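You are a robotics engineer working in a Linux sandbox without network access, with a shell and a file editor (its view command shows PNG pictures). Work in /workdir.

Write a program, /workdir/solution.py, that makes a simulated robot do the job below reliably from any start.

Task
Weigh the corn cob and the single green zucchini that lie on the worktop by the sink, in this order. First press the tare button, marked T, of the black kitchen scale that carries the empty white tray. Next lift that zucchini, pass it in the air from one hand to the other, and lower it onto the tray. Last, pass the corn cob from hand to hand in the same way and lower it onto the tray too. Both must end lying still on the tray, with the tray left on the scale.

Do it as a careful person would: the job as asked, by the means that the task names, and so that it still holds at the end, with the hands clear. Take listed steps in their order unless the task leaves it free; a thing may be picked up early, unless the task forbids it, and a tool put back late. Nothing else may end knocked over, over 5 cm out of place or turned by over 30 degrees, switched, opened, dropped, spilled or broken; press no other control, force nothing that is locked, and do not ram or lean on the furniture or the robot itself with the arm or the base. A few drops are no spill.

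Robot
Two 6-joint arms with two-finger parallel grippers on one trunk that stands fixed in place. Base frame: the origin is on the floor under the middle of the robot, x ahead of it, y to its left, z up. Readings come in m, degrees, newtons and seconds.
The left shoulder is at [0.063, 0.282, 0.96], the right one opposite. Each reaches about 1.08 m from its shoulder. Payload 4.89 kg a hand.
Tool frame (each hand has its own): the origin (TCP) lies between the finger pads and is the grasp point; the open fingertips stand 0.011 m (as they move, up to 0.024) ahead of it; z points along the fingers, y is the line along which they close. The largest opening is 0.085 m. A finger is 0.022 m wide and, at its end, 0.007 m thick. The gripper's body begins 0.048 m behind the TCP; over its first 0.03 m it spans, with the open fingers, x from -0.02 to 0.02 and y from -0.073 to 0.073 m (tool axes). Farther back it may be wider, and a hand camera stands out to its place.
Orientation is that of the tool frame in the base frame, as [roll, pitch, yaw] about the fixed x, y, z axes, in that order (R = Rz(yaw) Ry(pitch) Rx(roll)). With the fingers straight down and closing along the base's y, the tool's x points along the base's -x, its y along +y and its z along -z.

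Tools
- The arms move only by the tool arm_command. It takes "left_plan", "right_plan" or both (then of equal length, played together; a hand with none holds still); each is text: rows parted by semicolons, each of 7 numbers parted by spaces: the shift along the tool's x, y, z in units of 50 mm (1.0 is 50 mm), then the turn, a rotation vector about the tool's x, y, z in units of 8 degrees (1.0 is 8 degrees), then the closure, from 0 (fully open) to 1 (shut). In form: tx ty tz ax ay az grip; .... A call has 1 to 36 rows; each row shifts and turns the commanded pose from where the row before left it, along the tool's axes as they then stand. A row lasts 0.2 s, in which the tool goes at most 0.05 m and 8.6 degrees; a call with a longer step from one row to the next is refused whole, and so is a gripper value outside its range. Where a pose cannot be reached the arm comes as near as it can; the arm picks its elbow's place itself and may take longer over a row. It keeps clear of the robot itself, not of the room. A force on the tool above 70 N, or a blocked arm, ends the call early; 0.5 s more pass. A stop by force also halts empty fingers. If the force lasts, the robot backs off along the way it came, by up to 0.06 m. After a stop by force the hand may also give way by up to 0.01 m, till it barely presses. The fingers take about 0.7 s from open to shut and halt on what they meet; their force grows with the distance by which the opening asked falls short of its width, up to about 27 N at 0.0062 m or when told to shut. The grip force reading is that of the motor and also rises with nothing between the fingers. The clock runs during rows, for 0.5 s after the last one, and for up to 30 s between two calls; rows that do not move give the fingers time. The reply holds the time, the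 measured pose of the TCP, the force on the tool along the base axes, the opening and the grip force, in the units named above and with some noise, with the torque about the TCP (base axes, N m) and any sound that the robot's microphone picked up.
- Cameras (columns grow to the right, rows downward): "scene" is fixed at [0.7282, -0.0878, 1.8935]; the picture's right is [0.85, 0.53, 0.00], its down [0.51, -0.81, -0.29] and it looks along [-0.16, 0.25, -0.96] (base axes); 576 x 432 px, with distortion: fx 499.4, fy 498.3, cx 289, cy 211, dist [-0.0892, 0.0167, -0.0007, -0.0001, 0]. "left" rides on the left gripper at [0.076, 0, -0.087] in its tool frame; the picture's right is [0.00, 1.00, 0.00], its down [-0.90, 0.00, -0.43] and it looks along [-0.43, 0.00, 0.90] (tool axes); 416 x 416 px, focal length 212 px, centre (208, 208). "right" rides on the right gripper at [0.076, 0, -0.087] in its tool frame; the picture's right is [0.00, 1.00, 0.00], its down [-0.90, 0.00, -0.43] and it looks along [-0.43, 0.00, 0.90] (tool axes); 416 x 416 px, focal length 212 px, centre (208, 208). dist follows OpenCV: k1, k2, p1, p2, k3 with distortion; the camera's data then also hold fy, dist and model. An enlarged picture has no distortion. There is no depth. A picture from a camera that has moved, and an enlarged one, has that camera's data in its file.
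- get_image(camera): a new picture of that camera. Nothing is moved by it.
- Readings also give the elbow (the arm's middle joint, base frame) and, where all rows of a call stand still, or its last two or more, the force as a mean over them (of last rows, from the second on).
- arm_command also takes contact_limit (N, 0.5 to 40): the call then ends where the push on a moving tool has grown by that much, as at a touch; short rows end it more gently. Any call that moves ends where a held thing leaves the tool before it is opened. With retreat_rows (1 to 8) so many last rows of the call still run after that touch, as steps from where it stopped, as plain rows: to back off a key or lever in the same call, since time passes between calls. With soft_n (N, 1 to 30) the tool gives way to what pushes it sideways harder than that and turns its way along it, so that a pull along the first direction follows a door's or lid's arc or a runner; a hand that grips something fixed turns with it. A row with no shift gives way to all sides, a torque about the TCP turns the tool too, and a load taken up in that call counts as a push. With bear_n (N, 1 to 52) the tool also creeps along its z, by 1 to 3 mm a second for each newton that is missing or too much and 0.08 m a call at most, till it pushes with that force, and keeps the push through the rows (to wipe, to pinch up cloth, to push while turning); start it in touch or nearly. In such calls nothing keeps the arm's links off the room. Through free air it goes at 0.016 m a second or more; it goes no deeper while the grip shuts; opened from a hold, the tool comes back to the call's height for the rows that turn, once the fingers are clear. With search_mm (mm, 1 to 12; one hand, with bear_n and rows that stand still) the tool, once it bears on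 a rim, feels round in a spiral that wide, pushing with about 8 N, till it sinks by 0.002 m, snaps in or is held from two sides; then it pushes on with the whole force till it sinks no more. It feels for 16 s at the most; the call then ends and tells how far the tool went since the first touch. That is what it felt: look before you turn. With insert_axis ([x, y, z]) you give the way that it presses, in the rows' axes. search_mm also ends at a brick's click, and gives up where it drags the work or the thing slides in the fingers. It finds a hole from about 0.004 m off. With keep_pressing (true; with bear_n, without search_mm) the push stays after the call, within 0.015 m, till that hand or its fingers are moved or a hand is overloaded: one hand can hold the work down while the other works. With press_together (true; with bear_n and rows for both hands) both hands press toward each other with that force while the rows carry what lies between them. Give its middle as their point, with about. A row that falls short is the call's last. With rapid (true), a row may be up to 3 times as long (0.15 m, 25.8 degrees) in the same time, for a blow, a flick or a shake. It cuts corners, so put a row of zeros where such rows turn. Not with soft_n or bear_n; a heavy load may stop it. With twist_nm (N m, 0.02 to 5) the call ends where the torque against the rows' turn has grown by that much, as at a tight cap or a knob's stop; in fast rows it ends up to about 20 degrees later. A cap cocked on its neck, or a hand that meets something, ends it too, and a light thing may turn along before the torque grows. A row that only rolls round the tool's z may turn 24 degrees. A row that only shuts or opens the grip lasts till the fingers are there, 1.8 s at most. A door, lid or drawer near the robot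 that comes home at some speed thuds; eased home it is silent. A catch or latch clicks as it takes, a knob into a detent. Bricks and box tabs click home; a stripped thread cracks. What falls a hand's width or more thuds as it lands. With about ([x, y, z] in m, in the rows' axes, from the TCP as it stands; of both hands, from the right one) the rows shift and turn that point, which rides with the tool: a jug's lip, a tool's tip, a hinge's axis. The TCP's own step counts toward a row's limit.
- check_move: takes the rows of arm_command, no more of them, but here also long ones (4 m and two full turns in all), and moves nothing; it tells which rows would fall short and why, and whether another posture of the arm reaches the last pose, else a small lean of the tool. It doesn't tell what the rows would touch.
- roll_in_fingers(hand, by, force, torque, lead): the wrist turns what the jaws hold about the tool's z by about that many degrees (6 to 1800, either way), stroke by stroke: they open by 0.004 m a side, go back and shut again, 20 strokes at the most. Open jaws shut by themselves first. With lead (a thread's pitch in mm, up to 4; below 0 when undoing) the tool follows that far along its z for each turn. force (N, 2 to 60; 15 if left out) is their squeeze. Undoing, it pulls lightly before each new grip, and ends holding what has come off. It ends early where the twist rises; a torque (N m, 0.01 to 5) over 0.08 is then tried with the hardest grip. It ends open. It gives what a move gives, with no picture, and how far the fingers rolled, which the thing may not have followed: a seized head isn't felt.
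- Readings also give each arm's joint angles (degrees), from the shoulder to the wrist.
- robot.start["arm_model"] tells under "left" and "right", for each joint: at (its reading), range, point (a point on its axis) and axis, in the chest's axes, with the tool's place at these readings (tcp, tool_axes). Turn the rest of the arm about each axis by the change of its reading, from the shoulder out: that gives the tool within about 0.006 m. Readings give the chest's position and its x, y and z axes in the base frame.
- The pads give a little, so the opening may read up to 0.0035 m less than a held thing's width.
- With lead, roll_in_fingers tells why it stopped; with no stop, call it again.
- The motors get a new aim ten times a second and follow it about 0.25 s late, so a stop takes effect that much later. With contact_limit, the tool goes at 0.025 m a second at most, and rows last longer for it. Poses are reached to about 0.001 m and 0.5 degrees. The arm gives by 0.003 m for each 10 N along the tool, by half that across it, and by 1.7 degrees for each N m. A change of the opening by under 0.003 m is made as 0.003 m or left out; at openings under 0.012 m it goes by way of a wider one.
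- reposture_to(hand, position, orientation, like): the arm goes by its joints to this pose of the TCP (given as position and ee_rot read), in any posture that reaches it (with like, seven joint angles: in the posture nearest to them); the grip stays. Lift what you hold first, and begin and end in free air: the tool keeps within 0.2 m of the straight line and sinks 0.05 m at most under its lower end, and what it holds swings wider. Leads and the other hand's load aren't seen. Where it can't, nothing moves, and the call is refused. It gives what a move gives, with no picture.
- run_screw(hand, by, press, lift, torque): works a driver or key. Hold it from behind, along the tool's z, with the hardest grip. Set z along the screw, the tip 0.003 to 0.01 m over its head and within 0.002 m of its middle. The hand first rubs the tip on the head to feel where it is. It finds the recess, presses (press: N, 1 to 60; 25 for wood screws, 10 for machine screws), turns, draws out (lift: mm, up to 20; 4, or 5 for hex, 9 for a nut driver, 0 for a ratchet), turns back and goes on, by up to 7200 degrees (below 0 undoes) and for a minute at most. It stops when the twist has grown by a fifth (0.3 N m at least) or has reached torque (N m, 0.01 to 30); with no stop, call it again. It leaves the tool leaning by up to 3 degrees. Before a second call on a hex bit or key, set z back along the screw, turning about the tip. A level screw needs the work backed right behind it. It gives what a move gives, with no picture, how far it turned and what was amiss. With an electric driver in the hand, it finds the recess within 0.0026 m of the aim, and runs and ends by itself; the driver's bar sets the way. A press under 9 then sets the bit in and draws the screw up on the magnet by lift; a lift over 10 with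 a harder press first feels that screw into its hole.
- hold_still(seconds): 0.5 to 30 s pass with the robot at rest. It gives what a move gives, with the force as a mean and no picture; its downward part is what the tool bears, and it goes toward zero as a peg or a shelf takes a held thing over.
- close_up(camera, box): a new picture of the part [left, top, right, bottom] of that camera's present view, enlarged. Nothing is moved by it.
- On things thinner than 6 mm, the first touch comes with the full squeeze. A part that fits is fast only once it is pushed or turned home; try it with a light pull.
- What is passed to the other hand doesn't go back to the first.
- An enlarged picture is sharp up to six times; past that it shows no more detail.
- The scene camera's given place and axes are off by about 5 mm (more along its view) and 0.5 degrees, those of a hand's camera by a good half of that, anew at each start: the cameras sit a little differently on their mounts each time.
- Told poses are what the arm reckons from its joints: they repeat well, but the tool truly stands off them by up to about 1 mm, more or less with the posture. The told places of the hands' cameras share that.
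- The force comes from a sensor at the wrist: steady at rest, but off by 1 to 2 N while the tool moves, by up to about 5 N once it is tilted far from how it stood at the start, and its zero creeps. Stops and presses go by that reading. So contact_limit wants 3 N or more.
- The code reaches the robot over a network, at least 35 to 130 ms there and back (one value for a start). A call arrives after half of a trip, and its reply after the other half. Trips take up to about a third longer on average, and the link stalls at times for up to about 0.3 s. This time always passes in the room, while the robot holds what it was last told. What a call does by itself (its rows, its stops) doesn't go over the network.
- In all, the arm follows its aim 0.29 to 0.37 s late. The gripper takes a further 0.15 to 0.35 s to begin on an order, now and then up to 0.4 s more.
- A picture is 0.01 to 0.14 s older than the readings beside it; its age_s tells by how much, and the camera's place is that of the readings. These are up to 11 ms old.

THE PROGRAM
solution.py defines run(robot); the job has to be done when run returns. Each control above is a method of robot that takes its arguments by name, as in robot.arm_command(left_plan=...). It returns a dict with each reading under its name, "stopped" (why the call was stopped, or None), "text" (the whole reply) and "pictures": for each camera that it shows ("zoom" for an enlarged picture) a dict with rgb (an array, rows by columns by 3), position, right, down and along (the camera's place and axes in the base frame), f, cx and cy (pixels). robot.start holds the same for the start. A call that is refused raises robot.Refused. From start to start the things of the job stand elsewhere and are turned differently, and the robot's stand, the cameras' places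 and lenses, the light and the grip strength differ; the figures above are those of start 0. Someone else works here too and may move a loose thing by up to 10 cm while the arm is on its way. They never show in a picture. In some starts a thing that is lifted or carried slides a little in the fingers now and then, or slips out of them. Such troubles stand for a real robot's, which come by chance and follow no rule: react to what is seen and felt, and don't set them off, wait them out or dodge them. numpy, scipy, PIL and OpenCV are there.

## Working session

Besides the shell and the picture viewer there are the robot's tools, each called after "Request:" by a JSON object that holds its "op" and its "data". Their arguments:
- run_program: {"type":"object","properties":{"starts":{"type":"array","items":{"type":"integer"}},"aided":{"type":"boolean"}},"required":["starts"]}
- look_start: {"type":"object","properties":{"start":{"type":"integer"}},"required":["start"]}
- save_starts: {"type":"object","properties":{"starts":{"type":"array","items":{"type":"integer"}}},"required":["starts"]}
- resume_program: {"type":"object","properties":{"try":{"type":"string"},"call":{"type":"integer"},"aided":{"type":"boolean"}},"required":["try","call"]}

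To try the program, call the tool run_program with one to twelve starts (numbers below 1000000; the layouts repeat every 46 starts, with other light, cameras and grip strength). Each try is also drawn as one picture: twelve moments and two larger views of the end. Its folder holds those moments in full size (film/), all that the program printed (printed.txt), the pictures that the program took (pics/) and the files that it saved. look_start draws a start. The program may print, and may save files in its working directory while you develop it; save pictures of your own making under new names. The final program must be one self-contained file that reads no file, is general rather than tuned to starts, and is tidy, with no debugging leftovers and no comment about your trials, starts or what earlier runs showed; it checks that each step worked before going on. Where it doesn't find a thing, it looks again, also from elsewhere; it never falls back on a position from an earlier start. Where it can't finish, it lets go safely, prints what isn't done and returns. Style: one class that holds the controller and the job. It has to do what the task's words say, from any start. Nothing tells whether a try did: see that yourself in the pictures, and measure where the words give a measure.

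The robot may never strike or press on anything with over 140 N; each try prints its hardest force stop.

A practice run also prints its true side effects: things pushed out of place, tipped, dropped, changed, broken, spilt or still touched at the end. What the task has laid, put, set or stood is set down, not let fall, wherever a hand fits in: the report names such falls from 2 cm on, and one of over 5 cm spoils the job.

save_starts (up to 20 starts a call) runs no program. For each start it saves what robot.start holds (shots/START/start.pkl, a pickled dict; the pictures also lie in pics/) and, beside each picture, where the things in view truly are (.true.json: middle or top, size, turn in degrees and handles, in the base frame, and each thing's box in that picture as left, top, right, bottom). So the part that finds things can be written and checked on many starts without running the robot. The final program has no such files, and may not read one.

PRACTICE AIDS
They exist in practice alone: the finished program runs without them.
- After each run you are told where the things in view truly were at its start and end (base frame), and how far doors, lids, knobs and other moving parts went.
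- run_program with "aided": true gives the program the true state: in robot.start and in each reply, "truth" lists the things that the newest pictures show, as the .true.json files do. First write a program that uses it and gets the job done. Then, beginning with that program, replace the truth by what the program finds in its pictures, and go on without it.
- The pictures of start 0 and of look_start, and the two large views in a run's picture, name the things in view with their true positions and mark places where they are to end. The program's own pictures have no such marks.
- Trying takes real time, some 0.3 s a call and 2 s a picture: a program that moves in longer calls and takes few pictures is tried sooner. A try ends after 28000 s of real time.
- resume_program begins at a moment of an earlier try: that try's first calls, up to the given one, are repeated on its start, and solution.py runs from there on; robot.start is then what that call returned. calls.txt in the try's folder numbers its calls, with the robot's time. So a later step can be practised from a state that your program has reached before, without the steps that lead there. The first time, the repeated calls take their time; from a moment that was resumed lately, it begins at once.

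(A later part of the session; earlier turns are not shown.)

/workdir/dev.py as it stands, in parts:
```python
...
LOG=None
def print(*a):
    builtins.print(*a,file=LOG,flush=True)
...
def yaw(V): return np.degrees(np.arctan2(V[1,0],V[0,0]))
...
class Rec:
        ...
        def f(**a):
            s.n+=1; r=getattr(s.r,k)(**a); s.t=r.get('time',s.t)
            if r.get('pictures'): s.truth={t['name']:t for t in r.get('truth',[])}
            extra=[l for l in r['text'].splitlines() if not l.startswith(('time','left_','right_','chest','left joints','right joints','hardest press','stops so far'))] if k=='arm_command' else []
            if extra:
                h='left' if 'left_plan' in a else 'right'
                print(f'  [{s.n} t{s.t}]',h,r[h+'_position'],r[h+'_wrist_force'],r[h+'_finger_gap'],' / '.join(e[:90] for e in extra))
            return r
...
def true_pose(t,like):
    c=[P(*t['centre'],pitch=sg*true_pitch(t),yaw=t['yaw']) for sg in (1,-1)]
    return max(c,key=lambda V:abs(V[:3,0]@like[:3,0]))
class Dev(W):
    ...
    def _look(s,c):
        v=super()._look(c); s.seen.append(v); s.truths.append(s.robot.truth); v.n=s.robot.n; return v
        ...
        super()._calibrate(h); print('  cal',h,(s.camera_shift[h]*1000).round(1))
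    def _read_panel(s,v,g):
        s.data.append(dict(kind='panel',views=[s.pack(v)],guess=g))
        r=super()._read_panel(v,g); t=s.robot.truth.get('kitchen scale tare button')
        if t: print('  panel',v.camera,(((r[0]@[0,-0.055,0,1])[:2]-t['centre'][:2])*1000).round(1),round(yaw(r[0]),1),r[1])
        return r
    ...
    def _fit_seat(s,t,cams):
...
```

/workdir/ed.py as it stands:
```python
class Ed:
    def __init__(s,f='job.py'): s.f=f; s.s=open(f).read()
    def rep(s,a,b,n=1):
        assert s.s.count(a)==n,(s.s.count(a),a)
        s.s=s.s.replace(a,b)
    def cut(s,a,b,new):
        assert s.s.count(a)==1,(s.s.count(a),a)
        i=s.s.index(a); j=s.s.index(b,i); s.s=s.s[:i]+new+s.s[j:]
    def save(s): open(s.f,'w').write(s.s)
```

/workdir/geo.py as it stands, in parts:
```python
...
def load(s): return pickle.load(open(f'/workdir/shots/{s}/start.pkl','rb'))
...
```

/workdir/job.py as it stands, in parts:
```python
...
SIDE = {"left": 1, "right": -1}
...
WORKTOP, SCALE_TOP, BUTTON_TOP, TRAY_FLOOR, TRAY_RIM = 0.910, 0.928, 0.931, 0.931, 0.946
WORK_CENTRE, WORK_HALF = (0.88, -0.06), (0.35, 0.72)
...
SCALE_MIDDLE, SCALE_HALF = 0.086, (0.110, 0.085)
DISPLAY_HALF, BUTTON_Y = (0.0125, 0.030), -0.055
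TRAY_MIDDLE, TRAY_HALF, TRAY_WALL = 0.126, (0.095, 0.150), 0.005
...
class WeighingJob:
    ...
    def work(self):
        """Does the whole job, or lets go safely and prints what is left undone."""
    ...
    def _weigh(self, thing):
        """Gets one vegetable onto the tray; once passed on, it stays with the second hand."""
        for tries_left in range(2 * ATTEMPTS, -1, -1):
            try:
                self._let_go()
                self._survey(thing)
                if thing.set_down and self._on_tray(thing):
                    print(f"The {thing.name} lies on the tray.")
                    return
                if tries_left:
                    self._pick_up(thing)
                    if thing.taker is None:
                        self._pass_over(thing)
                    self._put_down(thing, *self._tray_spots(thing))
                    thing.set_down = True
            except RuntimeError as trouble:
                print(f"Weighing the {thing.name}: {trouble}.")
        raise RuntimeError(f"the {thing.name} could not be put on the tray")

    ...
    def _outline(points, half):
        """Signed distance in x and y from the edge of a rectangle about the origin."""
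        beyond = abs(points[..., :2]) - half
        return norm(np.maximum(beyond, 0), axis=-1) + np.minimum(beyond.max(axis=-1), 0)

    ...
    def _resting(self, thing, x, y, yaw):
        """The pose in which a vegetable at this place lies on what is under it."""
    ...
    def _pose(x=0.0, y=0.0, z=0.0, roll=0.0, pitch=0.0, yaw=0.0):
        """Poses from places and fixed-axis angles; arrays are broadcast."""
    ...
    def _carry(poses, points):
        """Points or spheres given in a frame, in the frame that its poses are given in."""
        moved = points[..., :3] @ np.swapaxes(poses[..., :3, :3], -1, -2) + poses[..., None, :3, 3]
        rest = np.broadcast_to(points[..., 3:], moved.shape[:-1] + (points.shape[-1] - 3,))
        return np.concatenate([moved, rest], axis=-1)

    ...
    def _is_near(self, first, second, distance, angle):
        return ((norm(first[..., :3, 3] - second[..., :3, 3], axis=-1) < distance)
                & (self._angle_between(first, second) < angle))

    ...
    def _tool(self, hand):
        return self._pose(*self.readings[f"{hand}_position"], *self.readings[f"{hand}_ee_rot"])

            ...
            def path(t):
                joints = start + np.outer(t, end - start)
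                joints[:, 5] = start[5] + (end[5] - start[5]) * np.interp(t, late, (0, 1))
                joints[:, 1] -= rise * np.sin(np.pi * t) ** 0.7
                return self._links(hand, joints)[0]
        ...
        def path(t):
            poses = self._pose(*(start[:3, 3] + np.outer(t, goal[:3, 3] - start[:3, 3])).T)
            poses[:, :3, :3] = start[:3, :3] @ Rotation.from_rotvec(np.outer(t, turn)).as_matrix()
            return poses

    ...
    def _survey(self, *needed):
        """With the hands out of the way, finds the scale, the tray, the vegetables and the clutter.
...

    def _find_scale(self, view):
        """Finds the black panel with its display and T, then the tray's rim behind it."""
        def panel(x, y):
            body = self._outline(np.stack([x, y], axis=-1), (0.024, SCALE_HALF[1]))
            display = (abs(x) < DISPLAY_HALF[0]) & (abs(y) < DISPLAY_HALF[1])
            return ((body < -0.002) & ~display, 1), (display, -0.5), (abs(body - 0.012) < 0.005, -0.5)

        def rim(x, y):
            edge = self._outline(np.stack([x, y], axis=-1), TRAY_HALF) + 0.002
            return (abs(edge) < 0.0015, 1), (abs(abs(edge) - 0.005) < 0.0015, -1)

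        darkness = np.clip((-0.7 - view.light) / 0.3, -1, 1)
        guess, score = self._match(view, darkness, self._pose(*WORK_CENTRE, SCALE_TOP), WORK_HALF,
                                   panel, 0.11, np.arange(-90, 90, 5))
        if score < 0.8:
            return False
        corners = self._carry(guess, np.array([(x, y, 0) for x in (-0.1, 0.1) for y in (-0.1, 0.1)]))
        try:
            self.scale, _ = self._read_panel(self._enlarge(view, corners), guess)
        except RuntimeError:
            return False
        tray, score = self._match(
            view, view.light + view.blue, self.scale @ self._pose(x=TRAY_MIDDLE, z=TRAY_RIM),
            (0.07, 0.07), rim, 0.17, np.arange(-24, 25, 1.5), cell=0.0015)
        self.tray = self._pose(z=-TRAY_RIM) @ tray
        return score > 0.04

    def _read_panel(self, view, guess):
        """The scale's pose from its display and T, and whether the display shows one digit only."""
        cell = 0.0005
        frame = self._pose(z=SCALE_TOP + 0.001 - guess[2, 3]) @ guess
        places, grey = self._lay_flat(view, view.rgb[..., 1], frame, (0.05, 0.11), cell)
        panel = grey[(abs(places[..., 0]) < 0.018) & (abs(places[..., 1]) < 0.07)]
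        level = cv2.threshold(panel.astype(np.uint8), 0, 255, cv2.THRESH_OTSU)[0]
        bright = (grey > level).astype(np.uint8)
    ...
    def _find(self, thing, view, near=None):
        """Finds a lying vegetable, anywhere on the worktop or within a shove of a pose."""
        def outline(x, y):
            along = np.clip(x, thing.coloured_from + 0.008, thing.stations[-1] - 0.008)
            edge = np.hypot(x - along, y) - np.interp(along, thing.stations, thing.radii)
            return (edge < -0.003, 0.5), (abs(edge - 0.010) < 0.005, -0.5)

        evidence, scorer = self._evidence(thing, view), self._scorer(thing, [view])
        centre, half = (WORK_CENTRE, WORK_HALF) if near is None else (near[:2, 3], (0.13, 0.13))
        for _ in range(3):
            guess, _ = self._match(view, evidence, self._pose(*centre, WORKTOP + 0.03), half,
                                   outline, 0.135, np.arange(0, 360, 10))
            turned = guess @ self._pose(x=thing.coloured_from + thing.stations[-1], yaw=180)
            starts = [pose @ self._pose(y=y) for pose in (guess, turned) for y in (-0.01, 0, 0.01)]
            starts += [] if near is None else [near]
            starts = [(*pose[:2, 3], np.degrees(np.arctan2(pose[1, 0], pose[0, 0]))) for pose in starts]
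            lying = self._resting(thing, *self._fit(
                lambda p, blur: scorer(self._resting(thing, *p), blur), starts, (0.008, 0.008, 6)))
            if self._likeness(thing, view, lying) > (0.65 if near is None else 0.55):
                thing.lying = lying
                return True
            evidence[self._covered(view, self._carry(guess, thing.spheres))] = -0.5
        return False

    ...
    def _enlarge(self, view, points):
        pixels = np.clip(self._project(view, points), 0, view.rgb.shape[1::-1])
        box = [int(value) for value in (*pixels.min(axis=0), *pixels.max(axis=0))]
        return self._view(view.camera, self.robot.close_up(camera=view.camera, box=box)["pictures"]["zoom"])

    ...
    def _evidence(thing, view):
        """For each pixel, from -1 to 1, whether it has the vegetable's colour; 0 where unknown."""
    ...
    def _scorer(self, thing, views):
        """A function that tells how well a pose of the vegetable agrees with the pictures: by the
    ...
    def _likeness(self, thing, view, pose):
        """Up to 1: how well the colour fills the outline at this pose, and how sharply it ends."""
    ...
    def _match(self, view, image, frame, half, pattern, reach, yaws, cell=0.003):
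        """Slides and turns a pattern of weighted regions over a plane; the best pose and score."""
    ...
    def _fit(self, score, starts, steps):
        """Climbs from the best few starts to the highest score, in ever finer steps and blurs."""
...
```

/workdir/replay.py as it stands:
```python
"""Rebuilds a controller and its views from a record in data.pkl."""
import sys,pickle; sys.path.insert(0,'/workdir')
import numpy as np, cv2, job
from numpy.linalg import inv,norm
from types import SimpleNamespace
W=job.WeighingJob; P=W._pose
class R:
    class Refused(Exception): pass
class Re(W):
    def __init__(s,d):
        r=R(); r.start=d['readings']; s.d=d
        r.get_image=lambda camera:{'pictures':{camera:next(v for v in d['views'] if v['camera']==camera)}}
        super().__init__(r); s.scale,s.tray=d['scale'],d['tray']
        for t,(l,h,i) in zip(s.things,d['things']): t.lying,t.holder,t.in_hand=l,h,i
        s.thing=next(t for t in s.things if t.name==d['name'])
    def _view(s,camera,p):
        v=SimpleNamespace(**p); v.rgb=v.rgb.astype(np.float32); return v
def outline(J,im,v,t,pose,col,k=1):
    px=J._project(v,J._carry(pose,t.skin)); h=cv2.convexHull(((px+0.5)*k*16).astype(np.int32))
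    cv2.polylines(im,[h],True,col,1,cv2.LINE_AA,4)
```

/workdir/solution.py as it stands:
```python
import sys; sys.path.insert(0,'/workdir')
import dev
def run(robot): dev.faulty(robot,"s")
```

Request:
{"op": "run_program", "data": {"starts": [94,107,108,111,112,113], "aided": true}}

```text
start 94: the program ran to its end; ended at 211 s after 93 calls; force stops 0; side effects: none; picture: runs/017_start94/film.png
truly, at the start (base frame, m): kitchen scale tare button middle [0.764, 0.114, 0.929], slid to -0.0 (shut 0.0, open 0.002); zucchini middle [0.694, 0.354, 0.933], turned -148.0 degrees; corn tray middle [0.89, 0.169, 0.937], turned -90.0 degrees; corn cob middle [0.661, -0.065, 0.933], turned 176.0 degrees
truly, at the end (base frame, m): kitchen scale tare button middle [0.764, 0.114, 0.929], slid to -0.0 (shut 0.0, open 0.002); zucchini middle [0.903, 0.086, 0.953], turned -138.0 degrees; corn tray middle [0.89, 0.169, 0.937], turned -90.0 degrees; corn cob middle [0.882, 0.188, 0.955], turned 60.0 degrees
truly, parts that move: kitchen scale tare button slides from 0 (shut) to 2 (open) mm: -0 at the start, -0 to 1.6 on the way, -0 at the end; sink unit cupboard door turns from 0 (shut) to 94 (open) degrees: 0 at the start, 0 to 0 on the way, 0 at the end
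The scale is tared.
The zucchini has passed from the left hand to the right.
The zucchini lies on the tray.
The corn cob has passed from the right hand to the left.
The corn cob lies on the tray.
Done: the zucchini and the corn cob lie still on the tared scale's tray.

start 107: the program ran to its end; ended at 199 s after 89 calls; force stops 0; side effects: none; picture: runs/017_start107/film.png
truly, at the start (base frame, m): kitchen scale tare button middle [0.764, 0.093, 0.929], slid to -0.0 (shut 0.0, open 0.002); zucchini middle [0.964, 0.397, 0.933], turned -38.0 degrees; corn tray middle [0.89, 0.148, 0.937], turned -90.0 degrees; corn cob middle [0.807, -0.082, 0.933], turned 162.0 degrees; kitchen scale middle [0.85, 0.148, 0.919], turned -90.0 degrees
truly, at the end (base frame, m): kitchen scale tare button middle [0.764, 0.093, 0.929], slid to -0.0 (shut 0.0, open 0.002); zucchini middle [0.911, 0.089, 0.954], turned -118.0 degrees; corn tray middle [0.89, 0.148, 0.937], turned -90.0 degrees; corn cob middle [0.874, 0.165, 0.955], turned -112.0 degrees
truly, parts that move: kitchen scale tare button slides from 0 (shut) to 2 (open) mm: -0 at the start, -0 to 1.6 on the way, -0 at the end
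The scale is tared.
The zucchini has passed from the left hand to the right.
The zucchini lies on the tray.
The corn cob has passed from the right hand to the left.
The corn cob lies on the tray.
Done: the zucchini and the corn cob lie still on the tared scale's tray.

start 108: the program ran to its end; ended at 202 s after 88 calls; force stops 0; side effects: none; picture: runs/017_start108/film.png
truly, at the start (base frame, m): kitchen scale tare button middle [0.764, -0.113, 0.929], slid to -0.0 (shut 0.0, open 0.002); zucchini middle [0.998, 0.232, 0.933], turned 67.0 degrees; corn tray middle [0.89, -0.058, 0.937], turned -90.0 degrees; corn cob middle [0.923, -0.304, 0.933], turned -11.0 degrees; scrubbing brush middle [0.803, -0.418, 0.952], turned -170.0 degrees
truly, at the end (base frame, m): kitchen scale tare button middle [0.764, -0.113, 0.929], slid to -0.0 (shut 0.0, open 0.002); zucchini middle [0.922, -0.102, 0.952], turned 76.0 degrees; corn tray middle [0.89, -0.058, 0.937], turned -90.0 degrees; corn cob middle [0.856, -0.048, 0.955], turned 81.0 degrees
truly, parts that move: kitchen scale tare button slides from 0 (shut) to 2 (open) mm: -0 at the start, -0 to 1.6 on the way, -0 at the end
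The scale is tared.
The zucchini has passed from the left hand to the right.
The zucchini lies on the tray.
The corn cob has passed from the right hand to the left.
The corn cob lies on the tray.
Done: the zucchini and the corn cob lie still on the tared scale's tray.

start 111: the program ran to its end; ended at 232 s after 96 calls; force stops 0; side effects: none; picture: runs/017_start111/film.png
truly, at the start (base frame, m): kitchen scale tare button middle [0.764, 0.098, 0.929], slid to -0.0 (shut 0.0, open 0.002); zucchini middle [0.847, 0.372, 0.933], turned 180.0 degrees; corn tray middle [0.89, 0.153, 0.937], turned -90.0 degrees; corn cob middle [1.029, -0.104, 0.933], turned 32.0 degrees; kitchen scale middle [0.85, 0.153, 0.919], turned -90.0 degrees; scrubbing brush middle [0.803, -0.207, 0.952], turned -170.0 degrees
truly, at the end (base frame, m): kitchen scale tare button middle [0.764, 0.098, 0.929], slid to -0.0 (shut 0.0, open 0.002); zucchini middle [0.911, 0.102, 0.952], turned 61.0 degrees; corn tray middle [0.89, 0.152, 0.937], turned -90.0 degrees; corn cob middle [0.857, 0.17, 0.955], turned -105.0 degrees
truly, parts that move: kitchen scale tare button slides from 0 (shut) to 2 (open) mm: -0 at the start, -0 to 1.6 on the way, -0 at the end
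The scale is tared.
The zucchini has passed from the left hand to the right.
The zucchini lies on the tray.
The corn cob has passed from the right hand to the left.
The corn cob lies on the tray.
Done: the zucchini and the corn cob lie still on the tared scale's tray.

start 112: the program ran to its end; ended at 396 s after 153 calls; force stops 0; side effects: none; picture: runs/017_start112/film.png
truly, at the start (base frame, m): kitchen scale tare button middle [0.842, -0.075, 0.929], slid to -0.0 (shut 0.0, open 0.002); zucchini middle [1.001, 0.185, 0.933], turned 14.0 degrees; corn tray middle [0.968, -0.02, 0.937], turned -90.0 degrees; corn cob middle [0.769, -0.207, 0.933], turned 89.0 degrees
truly, at the end (base frame, m): kitchen scale tare button middle [0.842, -0.075, 0.929], slid to -0.0 (shut 0.0, open 0.002); zucchini middle [0.963, -0.094, 0.953], turned 164.0 degrees; corn tray middle [0.968, -0.02, 0.937], turned -90.0 degrees; corn cob middle [0.966, 0.022, 0.955], turned 127.0 degrees
truly, parts that move: kitchen scale tare button slides from 0 (shut) to 2 (open) mm: -0 at the start, -0 to 2 on the way, -0 at the end
Taring: the right hand fell short of its goal.
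The scale is tared.
The zucchini has passed from the left hand to the right.
Weighing the zucchini: no place for it can be reached.
Setting the zucchini down: no place for it can be reached.
The zucchini lies on the tray.
The corn cob has passed from the right hand to the left.
The corn cob lies on the tray.
Done: the zucchini and the corn cob lie still on the tared scale's tray.

start 113: the program ran to its end; ended at 206 s after 89 calls; force stops 0; side effects: none; picture: runs/017_start113/film.png
truly, at the start (base frame, m): kitchen scale tare button middle [0.733, -0.075, 0.929], slid to -0.0 (shut 0.0, open 0.002); zucchini middle [0.973, 0.303, 0.933], turned 14.0 degrees; corn tray middle [0.859, -0.02, 0.937], turned -90.0 degrees; corn cob middle [0.857, -0.232, 0.933], turned 8.0 degrees; scrubbing brush middle [0.772, -0.379, 0.952], turned -170.0 degrees; sponge middle [0.82, -0.58, 0.926]; kitchen scale middle [0.819, -0.02, 0.919], turned -90.0 degrees; dish soap block middle [0.969, -0.5, 0.935], turned -90.0 degrees
truly, at the end (base frame, m): kitchen scale tare button middle [0.733, -0.075, 0.929], slid to -0.0 (shut 0.0, open 0.002); zucchini middle [0.893, -0.063, 0.952], turned -106.0 degrees; corn tray middle [0.859, -0.02, 0.937], turned -90.0 degrees; corn cob middle [0.825, -0.009, 0.955], turned 81.0 degrees
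truly, parts that move: kitchen scale tare button slides from 0 (shut) to 2 (open) mm: -0 at the start, -0 to 1.6 on the way, -0 at the end; sink unit cupboard door turns from 0 (shut) to 94 (open) degrees: 0 at the start, 0 to 0 on the way, 0 at the end
The scale is tared.
The zucchini has passed from the left hand to the right.
The zucchini lies on the tray.
The corn cob has passed from the right hand to the left.
The corn cob lies on the tray.
Done: the zucchini and the corn cob lie still on the tared scale's tray.
```

```bash
cd /workdir && for d in runs/017*; do echo == $d; grep 'SHORT\|FAULT\|find.*\(left\|right\)\|Weighing' $d/log.txt | cut -c1-150; done
```

```text
== runs/017_start107
**FAULT s zucchini [0.933 0.459 0.932]
  find[22] left zucchini [0.964, 0.397, 0.933] -38.0 0 err [ 1. -1. -1.] 0
  find[24] left zucchini [0.964, 0.397, 0.933] -38.0 0 err [ 0. -1. -1.] 0
  SHORT 41 left 25 [-1.7 -0.7 -2.2] 0.2 [0.36 0.3  1.2 ] []
**FAULT s corn cob [ 0.747 -0.101  0.933]
  find[56] right corn cob [0.807, -0.082, 0.933] 162.0 2 err [-0.  1.  0.] 1
  find[58] right corn cob [0.807, -0.082, 0.933] 162.0 2 err [-1.  1.  0.] 0
== runs/017_start108
**FAULT s zucchini [0.997 0.312 0.932]
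  find[22] left zucchini [0.998, 0.232, 0.933] 67.0 0 err [ 1. -1. -1.] 0
**FAULT s corn cob [ 0.989 -0.246  0.933]
  find[55] right corn cob [0.923, -0.304, 0.933] -11.0 2 err [ 1. -0.  0.] 0
  find[57] right corn cob [0.923, -0.304, 0.933] -11.0 2 err [-1. -1.  0.] 1
  SHORT 64 left 32 [-1.4 -2.6  0.1] 0.2 [0.84 0.07 1.08] []
  SHORT 83 left 24 [ 1.5  3.  -1.1] 0.4 [0.36 0.3  1.2 ] []
== runs/017_start111
**FAULT s zucchini [0.875 0.42  0.932]
  find[22] left zucchini [0.847, 0.372, 0.933] 180.0 0 err [ 6.  2. -1.] -180
**FAULT s corn cob [ 1.08  -0.067  0.933]
  find[56] right corn cob [1.029, -0.104, 0.933] 32.0 2 err [ 1. -2.  0.] 0
  find[58] right corn cob [1.029, -0.104, 0.933] 32.0 2 err [-4.  0.  0.] 0
== runs/017_start112
  SHORT 11 right 13 [-0.3  0.7  5.8] 0.1 [ 0.85 -0.07  0.95] []
  SHORT 13 right 13 [ 0.1 -0.6 -6.3] 0.1 [ 0.84 -0.07  1.03] []
  SHORT 27 right 23 [0.7 2.4 1.7] 0.4 [ 0.36 -0.3   1.2 ] []
**FAULT s zucchini [1.085 0.19  0.932]
  find[33] left zucchini [1.001, 0.185, 0.933] 14.0 0 err [ 3. -2. -1.] -6
  find[35] left zucchini [1.001, 0.185, 0.933] 14.0 0 err [-3.  1. -1.] 178
  SHORT 43 right 27 [ 0.4 -2.5 -2.5] 0.4 [0.94 0.01 1.05] []
  SHORT 46 right 28 [0.3 1.9 2.6] 0.2 [ 0.36 -0.3   1.2 ] []
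  SHORT 48 right 36 [-0.4 -2.2 -2.1] 0.5 [ 0.86 -0.07  1.09] []
  SHORT 52 right 36 [-0.4  2.   2.5] 0.2 [ 0.36 -0.3   1.2 ] []
  SHORT 61 left 3 [-2.1 -0.4 -1.3] 1.0 [0.83 0.02 1.03] []
Weighing the zucchini: no place for it can be reached.
  find[75] right zucchini [0.741, 0.043, 0.931] -176.0 98 err [6. 2. 1.] -178
  SHORT 90 right 25 [-0.3  2.3  2.7] 0.2 [ 0.36 -0.3   1.2 ] []
**FAULT s corn cob [ 0.824 -0.19   0.933]
  SHORT 95 right 20 [-0.2 -2.1 -1.6] 0.5 [ 0.81 -0.23  1.02] []
  find[96] right corn cob [0.769, -0.207, 0.933] 89.0 2 err [-2.  1.  0.] 0
  SHORT 133 right 25 [-0.4  1.8  2.2] 0.4 [ 0.36 -0.3   1.2 ] []
  SHORT 136 right 21 [ 0.6 -1.3 -2.1] 0.1 [ 0.8  -0.06  1.06] []
== runs/017_start113
**FAULT s zucchini [0.906 0.306 0.932]
  find[22] left zucchini [0.973, 0.303, 0.933] 14.0 0 err [-0.  1. -1.] 0
  find[24] left zucchini [0.973, 0.303, 0.933] 14.0 0 err [ 1.  0. -1.] 0
**FAULT s corn cob [ 0.853 -0.298  0.933]
  find[56] right corn cob [0.857, -0.232, 0.933] 8.0 2 err [ 0. -1.  0.] -1
  find[58] right corn cob [0.857, -0.232, 0.933] 8.0 2 err [ 0. -0.  0.] 0
== runs/017_start94
**FAULT s zucchini [0.656 0.317 0.932]
  find[22] left zucchini [0.694, 0.354, 0.933] -148.0 0 err [-0. -1. -1.] 0
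  find[24] left zucchini [0.694, 0.354, 0.933] -148.0 0 err [-1. -1. -1.] 0
**FAULT s corn cob [ 0.599 -0.044  0.933]
  find[60] right corn cob [0.661, -0.065, 0.933] 176.0 2 err [-1.  0.  0.] 0
  SHORT 68 left 21 [1.2 1.1 3.1] 0.4 [0.81 0.06 1.08] []
  SHORT 88 left 25 [-1.1 -0.7 -3.5] 0.2 [0.36 0.3  1.2 ] []
```

```bash
cd /workdir && sed -n '1,/lies on/p' runs/017_start112/log.txt | grep -v 'panel scene\|scene corn' | cut -c1-220
```

```text
  cal left [-2.  -3.2  4.4]
  cal right [-0.2  0.2  2.2]
  find[5] scene zucchini [1.001, 0.185, 0.933] 14.0 0 err [-2.  5. -1.] 0
  panel right [-0.3  1. ] 0.5 False
  [11 t22.0] right [0.8464, -0.0697, 0.9528] [-0.4, -0.8, 8.5] 0.0 heard: click
  SHORT 11 right 13 [-0.3  0.7  5.8] 0.1 [ 0.85 -0.07  0.95] []
Taring: the right hand fell short of its goal.
  SHORT 13 right 13 [ 0.1 -0.6 -6.3] 0.1 [ 0.84 -0.07  1.03] []
  find[16] scene zucchini [1.001, 0.185, 0.933] 14.0 0 err [-1.  3. -1.] 0
  panel right [-0.   0.9] 0.6 True
  [22 t51.7] right [0.8464, -0.0705, 0.9534] [-0.1, -0.1, 2.2] 0.0 heard: click / stopped in row 13 (right hand): the force on the tool changed by as much as was asked; the
  panel right [0.1 0.9] 0.3 True
  SHORT 27 right 23 [0.7 2.4 1.7] 0.4 [ 0.36 -0.3   1.2 ] []
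  find[28] scene zucchini [1.001, 0.185, 0.933] 14.0 0 err [-1.  3. -1.] 0
The scale is tared.
  find[30] scene zucchini [1.001, 0.185, 0.933] 14.0 0 err [-1.  3. -1.] 0
**FAULT s zucchini [1.085 0.19  0.932]
  find[33] left zucchini [1.001, 0.185, 0.933] 14.0 0 err [ 3. -2. -1.] -6
  find[35] left zucchini [1.001, 0.185, 0.933] 14.0 0 err [-3.  1. -1.] 178
  track[42] 1 left gain 0.09 gap 0.042 true-prior [-2. -1.  1.] 180 err [10.  1.  5.] 168 skew 2
  SHORT 43 right 27 [ 0.4 -2.5 -2.5] 0.4 [0.94 0.01 1.05] []
  track[45] 2 left gain 0.03 gap 0.042 true-prior [-2. -1.  1.] 180 err [ 7.  1. -3.] 179 skew 2
  SHORT 46 right 28 [0.3 1.9 2.6] 0.2 [ 0.36 -0.3   1.2 ] []
  SHORT 48 right 36 [-0.4 -2.2 -2.1] 0.5 [ 0.86 -0.07  1.09] []
  track[51] 2 left gain 0.02 gap 0.042 true-prior [-7. -1.  3.] 179 err [9. 1. 4.] 171 skew 2
  SHORT 52 right 36 [-0.4  2.   2.5] 0.2 [ 0.36 -0.3   1.2 ] []
  track[57] 2 left gain -0.00 gap 0.042 true-prior [-11.  -0.  -4.] 172 err [11.  0.  5.] -174 skew 2
  SHORT 61 left 3 [-2.1 -0.4 -1.3] 1.0 [0.83 0.02 1.03] []
  track[64] 2 right gain 0.10 gap 0.0412 true-prior [  2.   1. -10.] 171 err [28. -1. 22.] 122 skew -3
The zucchini has passed from the left hand to the right.
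Weighing the zucchini: no place for it can be reached.
Setting the zucchini down: no place for it can be reached.
  [67 t178.7] right [0.7487, 0.001, 0.9788] [0.0, -0.1, -1.0] 0.0409 stopped in row 36 (right hand): the force on the tool changed by as much as was asked; the
  find[72] scene zucchini [0.741, 0.043, 0.931] -176.0 98 err [-2.  1.  1.] 0
  find[75] right zucchini [0.741, 0.043, 0.931] -176.0 98 err [6. 2. 1.] -178
  track[81] 1 right gain -0.00 gap 0.0428 true-prior [ 6.  1. -1.] 177 err [-6. -1. -0.] -172 skew 2
  track[83] 1 right gain 0.06 gap 0.0428 true-prior [ 6.  1. -1.] -175 err [-9. -1. 44.] 155 skew 1
  [86 t225.1] right [0.9429, -0.0943, 0.9625] [0.6, 1.3, -0.4] 0.0428 stopped in row 11 (right hand): the force on the tool changed by as much as was asked; the
  SHORT 90 right 25 [-0.3  2.3  2.7] 0.2 [ 0.36 -0.3   1.2 ] []
  find[91] scene zucchini [0.963, -0.094, 0.953] 164.0 103 err [-1.  2. -0.] 0
The zucchini lies on the tray.
```

View /workdir/runs/017_start112/film.png

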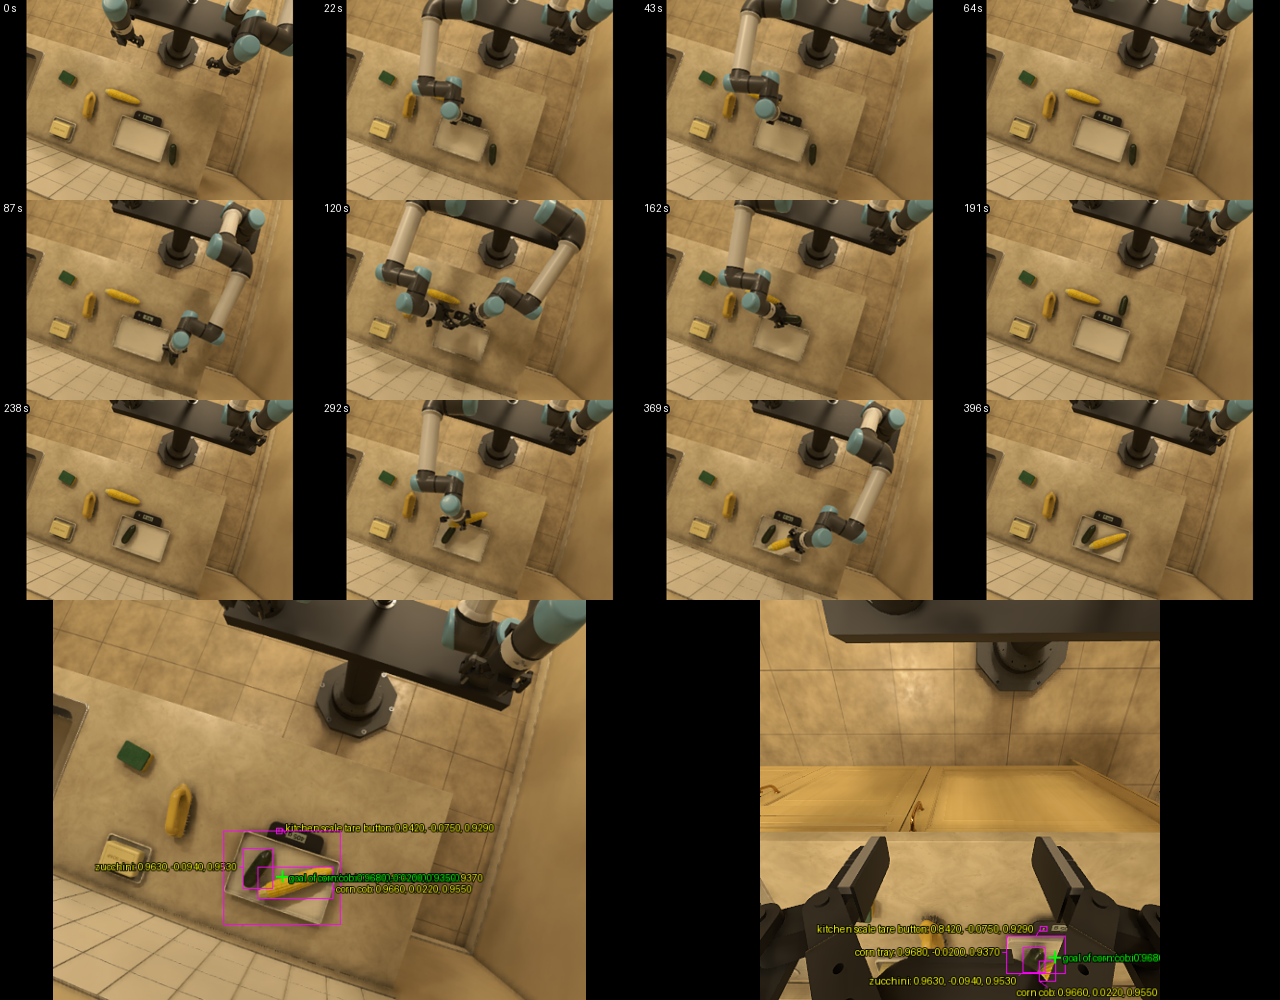

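```bash
cd /workdir && cat > tmp/flip.py <<'E'
"""Score margin (true direction minus flipped) for every recorded find."""
import sys,glob; sys.path.insert(0,'/workdir')
from replay import *
import dev
from multiprocessing import Pool
cv2.setNumThreads(1)
def one(f):
    out=[]; seen=set()
    for i,d in enumerate(pickle.load(open(f,'rb'))):
        if d['kind']!='find' or not d['truth']: continue
        tr=d['truth']; cam=d['views'][0]['camera']; key=(cam,d['name'],tuple(tr['centre']),0 if cam=='scene' else i)
        if key in seen or d['views'][0]['n']<8: continue
        seen.add(key); J=Re(d); t=J.thing; v=J._look(cam); sc=J._scorer(t,[v]); r=[]
        score=lambda p,b:sc(J._resting(t,*p),b)
        for fl in (0,180):
            st=[(*(P(*tr['centre'],yaw=tr['yaw'])@[x,0,0,1])[:2],tr['yaw']+fl) for x in (-0.006,0)]
            p=J._fit(score,st,(0.004,0.004,3)); r.append(score(p,job.BLURS[-1]))
        out.append((f.split('/')[1],i,cam=='scene',d['name'][0],r[0]-r[1]))
    return out
files=sorted(sum((glob.glob(f'runs/{p}*/data.pkl') for p in sys.argv[1:]),[]))
with Pool(2) as p: R=sum(p.map(one,files),[])
np.set_printoptions(precision=3,suppress=True)
for k in sorted({r[2:4] for r in R}):
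    m=np.array([r[4] for r in R if r[2:4]==k]); print(k,len(m),'neg',(m<0).sum(),np.percentile(m,[0,2,10,25,50,90]))
E
OMP_NUM_THREADS=1 python tmp/flip.py 009 010 012 013 014 017
```

```text
(False, 'c') 62 neg 0 [0.121 0.15  0.191 0.214 0.252 0.305]
(False, 'z') 63 neg 3 [-0.013 -0.005  0.011  0.032  0.064  0.113]
(True, 'c') 96 neg 2 [-0.006  0.005  0.017  0.03   0.04   0.062]
(True, 'z') 103 neg 1 [-0.053  0.003  0.005  0.006  0.009  0.017]
```

```bash
cd /workdir && cat > tmp/flip2.py <<'E'
import sys,glob; sys.path.insert(0,'/workdir')
from replay import *
import dev
from multiprocessing import Pool
cv2.setNumThreads(1)
def one(f):
    out=[]
    for i,d in enumerate(pickle.load(open(f,'rb'))):
        if d['kind']!='track' or not d['truth'] or len(d['views'])!=2 or d['name']!='zucchini': continue
        J=Re(d); t=J.thing; tool=J._tool(t.holder); H0=t.in_hand; T=inv(tool)@dev.true_pose(d['truth'],tool@H0)
        r=[]; sh=[]
        wrong=H0[:3,0]@T[:3,0]<0
        for fl in ((0,180) if not wrong else (180,0)):
            t.in_hand=H0@P(x=-0.0056*(fl>0),yaw=fl); _,b,H=J._fit_seat(t,('left','right')); r.append(b); sh.append(norm((H-T)[:3,3])*1000)
        out.append((f.split('/')[1],i,wrong,round(r[0]-r[1],3),round(sh[0]),round(sh[1])))
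    return out
files=sorted(sum((glob.glob(f'runs/{p}*/data.pkl') for p in sys.argv[1:]),[]))
with Pool(2) as p: R=sum(p.map(one,files),[])
np.set_printoptions(precision=3,suppress=True)
m=np.array([r[3] for r in R]); print(len(m),'neg',(m<0).sum(),np.percentile(m,[0,2,10,25,50,90])); print([r for r in R if r[2]]); print('flipped err',np.percentile([r[5] for r in R],[50,90,100]),'right err',np.percentile([r[4] for r in R],[50,90,100]))
E
OMP_NUM_THREADS=1 python tmp/flip2.py 010 012 013 014 017
```

```text
85 neg 13 [-0.086 -0.047 -0.007  0.01   0.042  0.122]
[('010_start27', 10, np.True_, np.float64(-0.017), 2, 12), ('010_start27', 11, np.True_, np.float64(0.004), 1, 10), ('010_start27', 13, np.True_, np.float64(0.049), 1, 8), ('017_start111', 13, np.True_, np.float64(0.042), 0, 10), ('017_start111', 14, np.True_, np.float64(0.062), 1, 8), ('017_start112', 18, np.True_, np.float64(0.052), 1, 8), ('017_start112', 19, np.True_, np.float64(-0.014), 4, 10), ('017_start112', 20, np.True_, np.float64(-0.006), 3, 12), ('017_start112', 21, np.True_, np.float64(0.002), 9, 35)]
flipped err [ 8. 10. 35.] right err [1. 4. 9.]
```

```bash
cd /workdir && python - <<'E'
from ed import Ed
e=Ed()
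e.rep("self._pose(z=-0.009) @ press, step=0.002","self._pose(z=-0.014) @ press, step=0.002")
e.rep('''        """Measures, with both hands' cameras, how the vegetable sits between the pads."""
        _, _, thing.in_hand = self._fit_seat(thing, SIDE)
''','''        """Measures, with both hands' cameras, how the vegetable sits between the pads.
        A large change is believed only where it agrees much better with the pictures."""
        before, after, seat = self._fit_seat(thing, SIDE)
        if after - before > 0.13 or self._is_near(seat, thing.in_hand, 0.008, 10):
            thing.in_hand = seat
''')
e.rep('''        evidence, scorer = self._evidence(thing, view), self._scorer(thing, [view])
        centre, half''','''        def score(place, blur):
            pose = self._resting(thing, *place)
            return scorer(pose, blur) + (0 if near is None else 0.012 * np.sign(pose[:3, 0] @ near[:3, 0]))

        evidence, scorer = self._evidence(thing, view), self._scorer(thing, [view])
        centre, half''')
e.rep('''            lying = self._resting(thing, *self._fit(
                lambda p, blur: scorer(self._resting(thing, *p), blur), starts, (0.008, 0.008, 6)))
''','''            lying = self._resting(thing, *self._fit(score, starts, (0.008, 0.008, 6)))
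''')
e.rep('''"""Finds a lying vegetable, anywhere on the worktop or within a shove of a pose."""''','''"""Finds a lying vegetable, anywhere on the worktop or within a shove of a pose. Where its
        two ends look alike, it is taken to point the same way as that pose."""''')
e.save()
E
OMP_NUM_THREADS=1 V=8 python evalv.py find 0 010 012 013 014 017
```

```text
(False, 'c') 41 bad 1 mean [ 0.1 -0.1  0.4 -0. ] sd [1.4 1.2 0.3 0.5] max [5.  3.  0.5 1.4] x [0.7, 0.79, 0.86, 0.91]
   low [('010_start52', 24, 0.7), ('010_start49', 19, 0.76), ('013_start99', 31, 0.76), ('012_start99', 31, 0.77), ('013_start99', 27, 0.79)] flip []
     010_start49 19 [-5.  -2.5  0.5  0.8] 0.76
(False, 'z') 42 bad 4 mean [-0.2 -0.1 -1.   0.1] sd [2.  1.3 0.8 1.7] max [7.9 4.6 1.7 7.8] x [0.61, 0.81, 0.93, 0.98]
   low [('010_start51', 8, 0.61), ('017_start112', 15, 0.68), ('017_start111', 11, 0.71), ('010_start27', 8, 0.8), ('010_start24', 11, 0.81)] flip []
     010_start51 8 [-7.9  4.6 -1.3  0. ] 0.61
     012_start105 11 [-5.1 -0.1 -1.3  0.4] 0.83
     017_start111 11 [ 0.6 -4.6 -1.3  7.8] 0.71
     017_start112 15 [ 2.8 -2.4 -1.3 -6.1] 0.68
(True, 'c') 72 bad 10 mean [-0.7 -0.8  0.  -2.4] sd [ 1.9  2.2  0.5 21.1] max [  6.    6.3   0.5 179.9] x [0.84, 0.86, 0.91, 0.96]
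   low [('010_start51', 27, 0.84), ('010_start28', 7, 0.85), ('012_start93', 37, 0.85), ('012_start96', 7, 0.85), ('013_start96', 7, 0.86)] flip [('017_start111', 31)]
     010_start24 7 [ 3.7 -6.3  0.5  0. ] 0.93
     010_start25 7 [ 2.3 -5.2  0.5  0.1] 0.9
     010_start49 7 [-0.1 -5.2  0.5  0.5] 0.86
     012_start96 7 [-1.3 -4.9  0.5  1.1] 0.85
     013_start93 29 [-0.7 -4.2  0.5  1. ] 0.94
     013_start96 7 [-1.3 -4.2  0.5  1.1] 0.86
     014_start100 7 [-6.  -1.   0.5  2.5] 0.89
     017_start108 30 [-1.4 -5.1 -0.5 -1. ] 0.94
(True, 'z') 78 bad 3 mean [ 0.  -0.2 -0.9 -2.1] sd [ 1.5  1.4  1.  19.7] max [  3.8   5.6   2.3 175.1] x [0.88, 0.95, 0.98, 1.0]
   low [('013_start96', 14, 0.88), ('013_start96', 22, 0.88), ('010_start29', 29, 0.89), ('012_start96', 22, 0.9), ('017_start108', 6, 0.93)] flip [('013_start96', 14)]
     013_start96 14 [  -3.8   -1.5   -0.3 -175.1] 0.88
     014_start101 6 [ 0.3  4.6 -1.3  0. ] 0.98
     017_start113 6 [ 0.6 -5.6 -1.3 -0.1] 0.97
```

```bash
cd /workdir && cat > tmp/g4.py <<'E'
import sys; sys.path.insert(0,'/workdir')
from replay import *
ims=[]
for a in sys.argv[1:]:
    run,i=a.split(':'); d=pickle.load(open(f'runs/{run}/data.pkl','rb'))[int(i)]
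    J=Re(d); t=J.thing; v=J._look(d['views'][0]['camera']); ok=J._find(t,v,d['near'])
    im=np.ascontiguousarray((255*(v.rgb/255)**0.6).astype(np.uint8)[...,::-1]); 
    if ok: outline(J,im,v,t,t.lying,(0,0,255))
    if d['truth']: outline(J,im,v,t,P(*d['truth']['centre'],yaw=d['truth']['yaw']),(0,255,0))
    ev=J._evidence(t,v); e=np.dstack([(ev*127+128).astype(np.uint8)]*3); e[v.hidden]=(90,40,40)
    ims.append(np.vstack([im[:416,:416],e[:416,:416]]))
cv2.imwrite('tmp/m.png',np.hstack(ims))
E
python tmp/g4.py 010_start51:8 017_start112:15 017_start111:11
```

```text
(no output)
```

View /workdir/tmp/m.png

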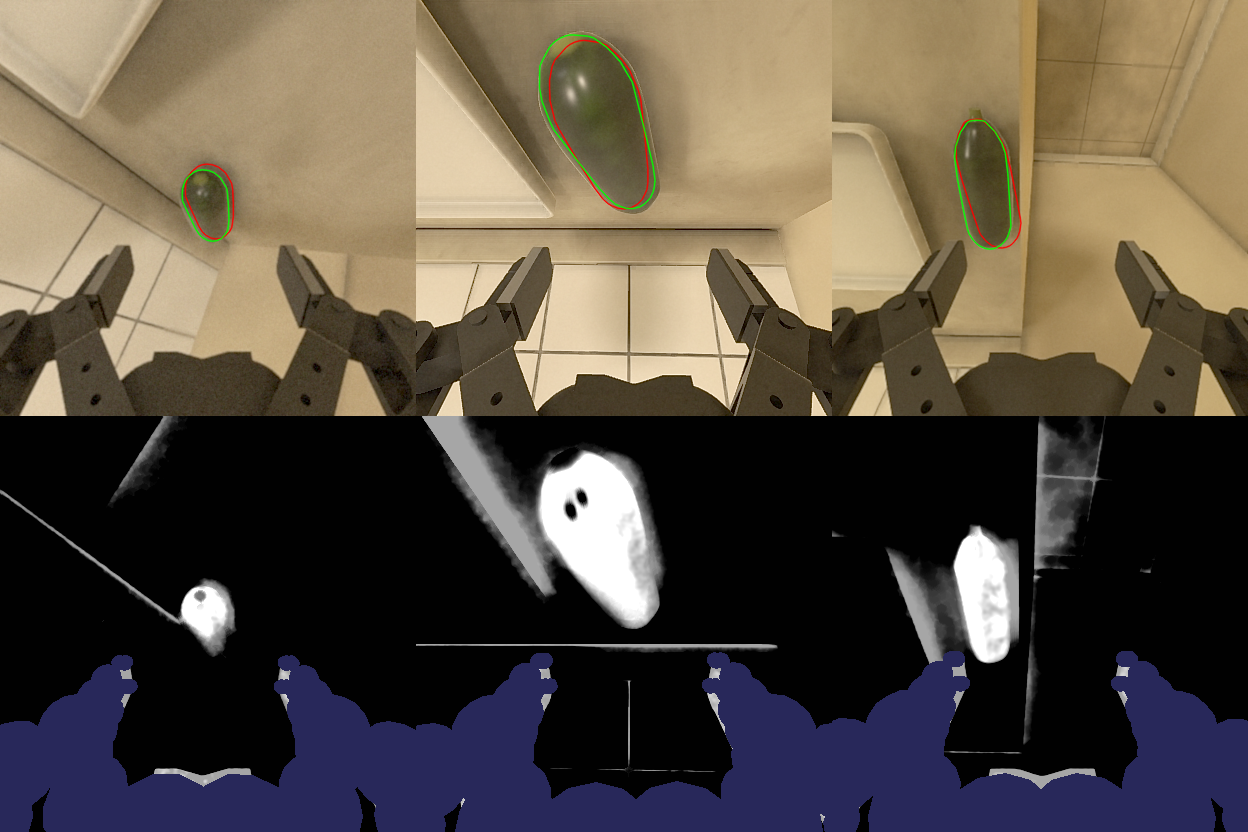

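```bash
cd /workdir && python - <<'E'
from ed import Ed
e=Ed()
e.rep('''            if self._likeness(thing, view, lying) > (0.65 if near is None else 0.55):
''','''            needed = 0.65 if near is None else 0.35 if self._is_near(near, lying, 0.015, 15) else 0.55
            if self._likeness(thing, view, lying) > needed:
''')
e.rep('''                self._survey(thing)
                if thing.set_down''','''                self._survey(*(other for other in self.things if other is thing or other.set_down))
                if thing.set_down''')
e.cut('''    def _find_scale(self, view):''','''    def _read_panel(''','''    def _find_scale(self, view):
        """Finds the panel, which once known may be covered, then the tray's rim behind it."""
        def rim(x, y):
            edge = self._outline(np.stack([x, y], axis=-1), TRAY_HALF) + 0.002
            return (abs(edge) < 0.0015, 1), (abs(abs(edge) - 0.005) < 0.0015, -1)

        try:
            self.scale = self._find_panel(view)
        except RuntimeError:
            if self.scale is None:
                return False
        tray, score = self._match(
            view, view.light + view.blue, self.scale @ self._pose(x=TRAY_MIDDLE, z=TRAY_RIM),
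            (0.07, 0.07), rim, 0.17, np.arange(-24, 25, 1.5), cell=0.0015)
        if score > 0.04:
            self.tray = self._pose(z=-TRAY_RIM) @ tray
        return score > 0.04

    def _find_panel(self, view):
        """The scale's pose, from the black strip that carries its display."""
        def panel(x, y):
            body = self._outline(np.stack([x, y], axis=-1), (0.024, SCALE_HALF[1]))
            display = (abs(x) < DISPLAY_HALF[0]) & (abs(y) < DISPLAY_HALF[1])
            return ((body < -0.002) & ~display, 1), (display, -0.5), (abs(body - 0.012) < 0.005, -0.5)

        darkness = np.clip((-0.7 - view.light) / 0.3, -1, 1)
        guess, score = self._match(view, darkness, self._pose(*WORK_CENTRE, SCALE_TOP), WORK_HALF,
                                   panel, 0.11, np.arange(-90, 90, 5))
        if score < 0.8:
            raise RuntimeError("the scale's panel was not seen")
        corners = self._carry(guess, np.array([(x, y, 0) for x in (-0.1, 0.1) for y in (-0.1, 0.1)]))
        return self._read_panel(self._enlarge(view, corners), guess)[0]

''')
e.save()
open('dev.py','a').write('''
class Blind(Dev):
    """Pretends that the scene camera misses things, to exercise the search from the hands."""
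    def _find(s,t,v,near=None):
        if v.camera=='scene' and not t.set_down and t.taker is None: return False
        return super()._find(t,v,near)
    def _find_scale(s,v):
        if v.camera=='scene' and s.scale is None: return False
        r=super()._find_scale(v); tr=s.truths[-1].get('corn tray')
        print('  tray',v.camera,r,*(((s.tray[:2,3]-tr['centre'][:2])*1000).round(),round(yaw(s.tray),1)) if r and tr else ())
        return r
def blind(robot):
    global LOG; LOG=open('log.txt','w'); J=Blind(Rec(robot))
    try: J.work()
    finally: pickle.dump(J.data,open('data.pkl','wb'))
''')
E
sed -i 's/def run(robot).*/def run(robot): dev.blind(robot)/' solution.py
```

```text
(no output)
```

Request:
{"op": "run_program", "data": {"starts": [95,97,103,112], "aided": true}}

```text
start 95: the program ran to its end; ended at 367 s after 146 calls; force stops 0; side effects: none; picture: runs/018_start95/film.png
truly, at the start (base frame, m): kitchen scale tare button middle [0.888, -0.075, 0.929], slid to -0.0 (shut 0.0, open 0.002); zucchini middle [0.936, 0.241, 0.933], turned -113.0 degrees; corn tray middle [1.014, -0.02, 0.937], turned -90.0 degrees; corn cob middle [1.052, -0.3, 0.933], turned -89.0 degrees
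truly, at the end (base frame, m): kitchen scale tare button middle [0.888, -0.075, 0.929], slid to -0.0 (shut 0.0, open 0.002); zucchini middle [1.013, -0.106, 0.955], turned -15.0 degrees; corn tray middle [1.014, -0.02, 0.937], turned -90.0 degrees; corn cob middle [1.011, 0.013, 0.955], turned 127.0 degrees
truly, parts that move: kitchen scale tare button slides from 0 (shut) to 2 (open) mm: -0 at the start, -0 to 1.7 on the way, -0 at the end
Taring: the tare button is out of reach.
The scale is tared.
The zucchini has passed from the left hand to the right.
The zucchini lies on the tray.
Weighing the corn cob: no hold on it can be reached.
Weighing the corn cob: no hold on it can be reached.
Weighing the corn cob: no hold on it can be reached.
The corn cob has passed from the right hand to the left.
The corn cob lies on the tray.
Done: the zucchini and the corn cob lie still on the tared scale's tray.

start 97: the program ran to its end; ended at 318 s after 128 calls; force stops 0; side effects: none; picture: runs/018_start97/film.png
truly, at the start (base frame, m): kitchen scale tare button middle [0.873, -0.075, 0.929], slid to -0.0 (shut 0.0, open 0.002); zucchini middle [1.105, 0.265, 0.933], turned 53.0 degrees; corn tray middle [0.999, -0.02, 0.937], turned -90.0 degrees; corn cob middle [0.76, -0.158, 0.933], turned -1.0 degrees
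truly, at the end (base frame, m): kitchen scale tare button middle [0.873, -0.075, 0.929], slid to -0.0 (shut 0.0, open 0.002); zucchini middle [1.0, -0.088, 0.953], turned 169.0 degrees; corn tray middle [0.999, -0.02, 0.937], turned -90.0 degrees; corn cob middle [0.997, 0.021, 0.955], turned -44.0 degrees
truly, parts that move: kitchen scale tare button slides from 0 (shut) to 2 (open) mm: -0 at the start, -0 to 1.7 on the way, -0 at the end
Taring: the scale is not where it was.
The scale is tared.
The zucchini has passed from the left hand to the right.
The zucchini lies on the tray.
The corn cob has passed from the right hand to the left.
The corn cob lies on the tray.
Done: the zucchini and the corn cob lie still on the tared scale's tray.

start 103: the program ran to its end; ended at 301 s after 123 calls; force stops 0; side effects: none; picture: runs/018_start103/film.png
truly, at the start (base frame, m): kitchen scale tare button middle [0.764, -0.174, 0.929], slid to -0.0 (shut 0.0, open 0.002); zucchini middle [0.665, 0.011, 0.933], turned 121.0 degrees; corn tray middle [0.89, -0.119, 0.937], turned -90.0 degrees; corn cob middle [1.022, -0.384, 0.933], turned -133.0 degrees
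truly, at the end (base frame, m): kitchen scale tare button middle [0.764, -0.174, 0.929], slid to -0.0 (shut 0.0, open 0.002); zucchini middle [0.849, -0.186, 0.954], turned -74.0 degrees; corn tray middle [0.89, -0.118, 0.937], turned -90.0 degrees; corn cob middle [0.889, -0.092, 0.955], turned -52.0 degrees
truly, parts that move: kitchen scale tare button slides from 0 (shut) to 2 (open) mm: -0 at the start, -0 to 1.6 on the way, -0 at the end
Taring: the tare button is out of reach.
The scale is tared.
The zucchini has passed from the left hand to the right.
The zucchini lies on the tray.
The corn cob has passed from the right hand to the left.
The corn cob lies on the tray.
Done: the zucchini and the corn cob lie still on the tared scale's tray.

start 112: the program ran to its end; ended at 292 s after 114 calls; force stops 0; side effects: none; picture: runs/018_start112/film.png
truly, at the start (base frame, m): kitchen scale tare button middle [0.842, -0.075, 0.929], slid to -0.0 (shut 0.0, open 0.002); zucchini middle [1.001, 0.185, 0.933], turned 14.0 degrees; corn tray middle [0.968, -0.02, 0.937], turned -90.0 degrees; corn cob middle [0.769, -0.207, 0.933], turned 89.0 degrees
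truly, at the end (base frame, m): kitchen scale tare button middle [0.842, -0.075, 0.929], slid to -0.0 (shut 0.0, open 0.002); zucchini middle [0.941, -0.085, 0.952], turned 120.0 degrees; corn tray middle [0.968, -0.02, 0.937], turned -90.0 degrees; corn cob middle [0.974, 0.004, 0.955], turned 120.0 degrees
truly, parts that move: kitchen scale tare button slides from 0 (shut) to 2 (open) mm: -0 at the start, -0 to 1.7 on the way, -0 at the end
Taring: the tare button is out of reach.
The scale is tared.
The zucchini has passed from the left hand to the right.
The zucchini lies on the tray.
The corn cob has passed from the right hand to the left.
The corn cob lies on the tray.
Done: the zucchini and the corn cob lie still on the tared scale's tray.
```

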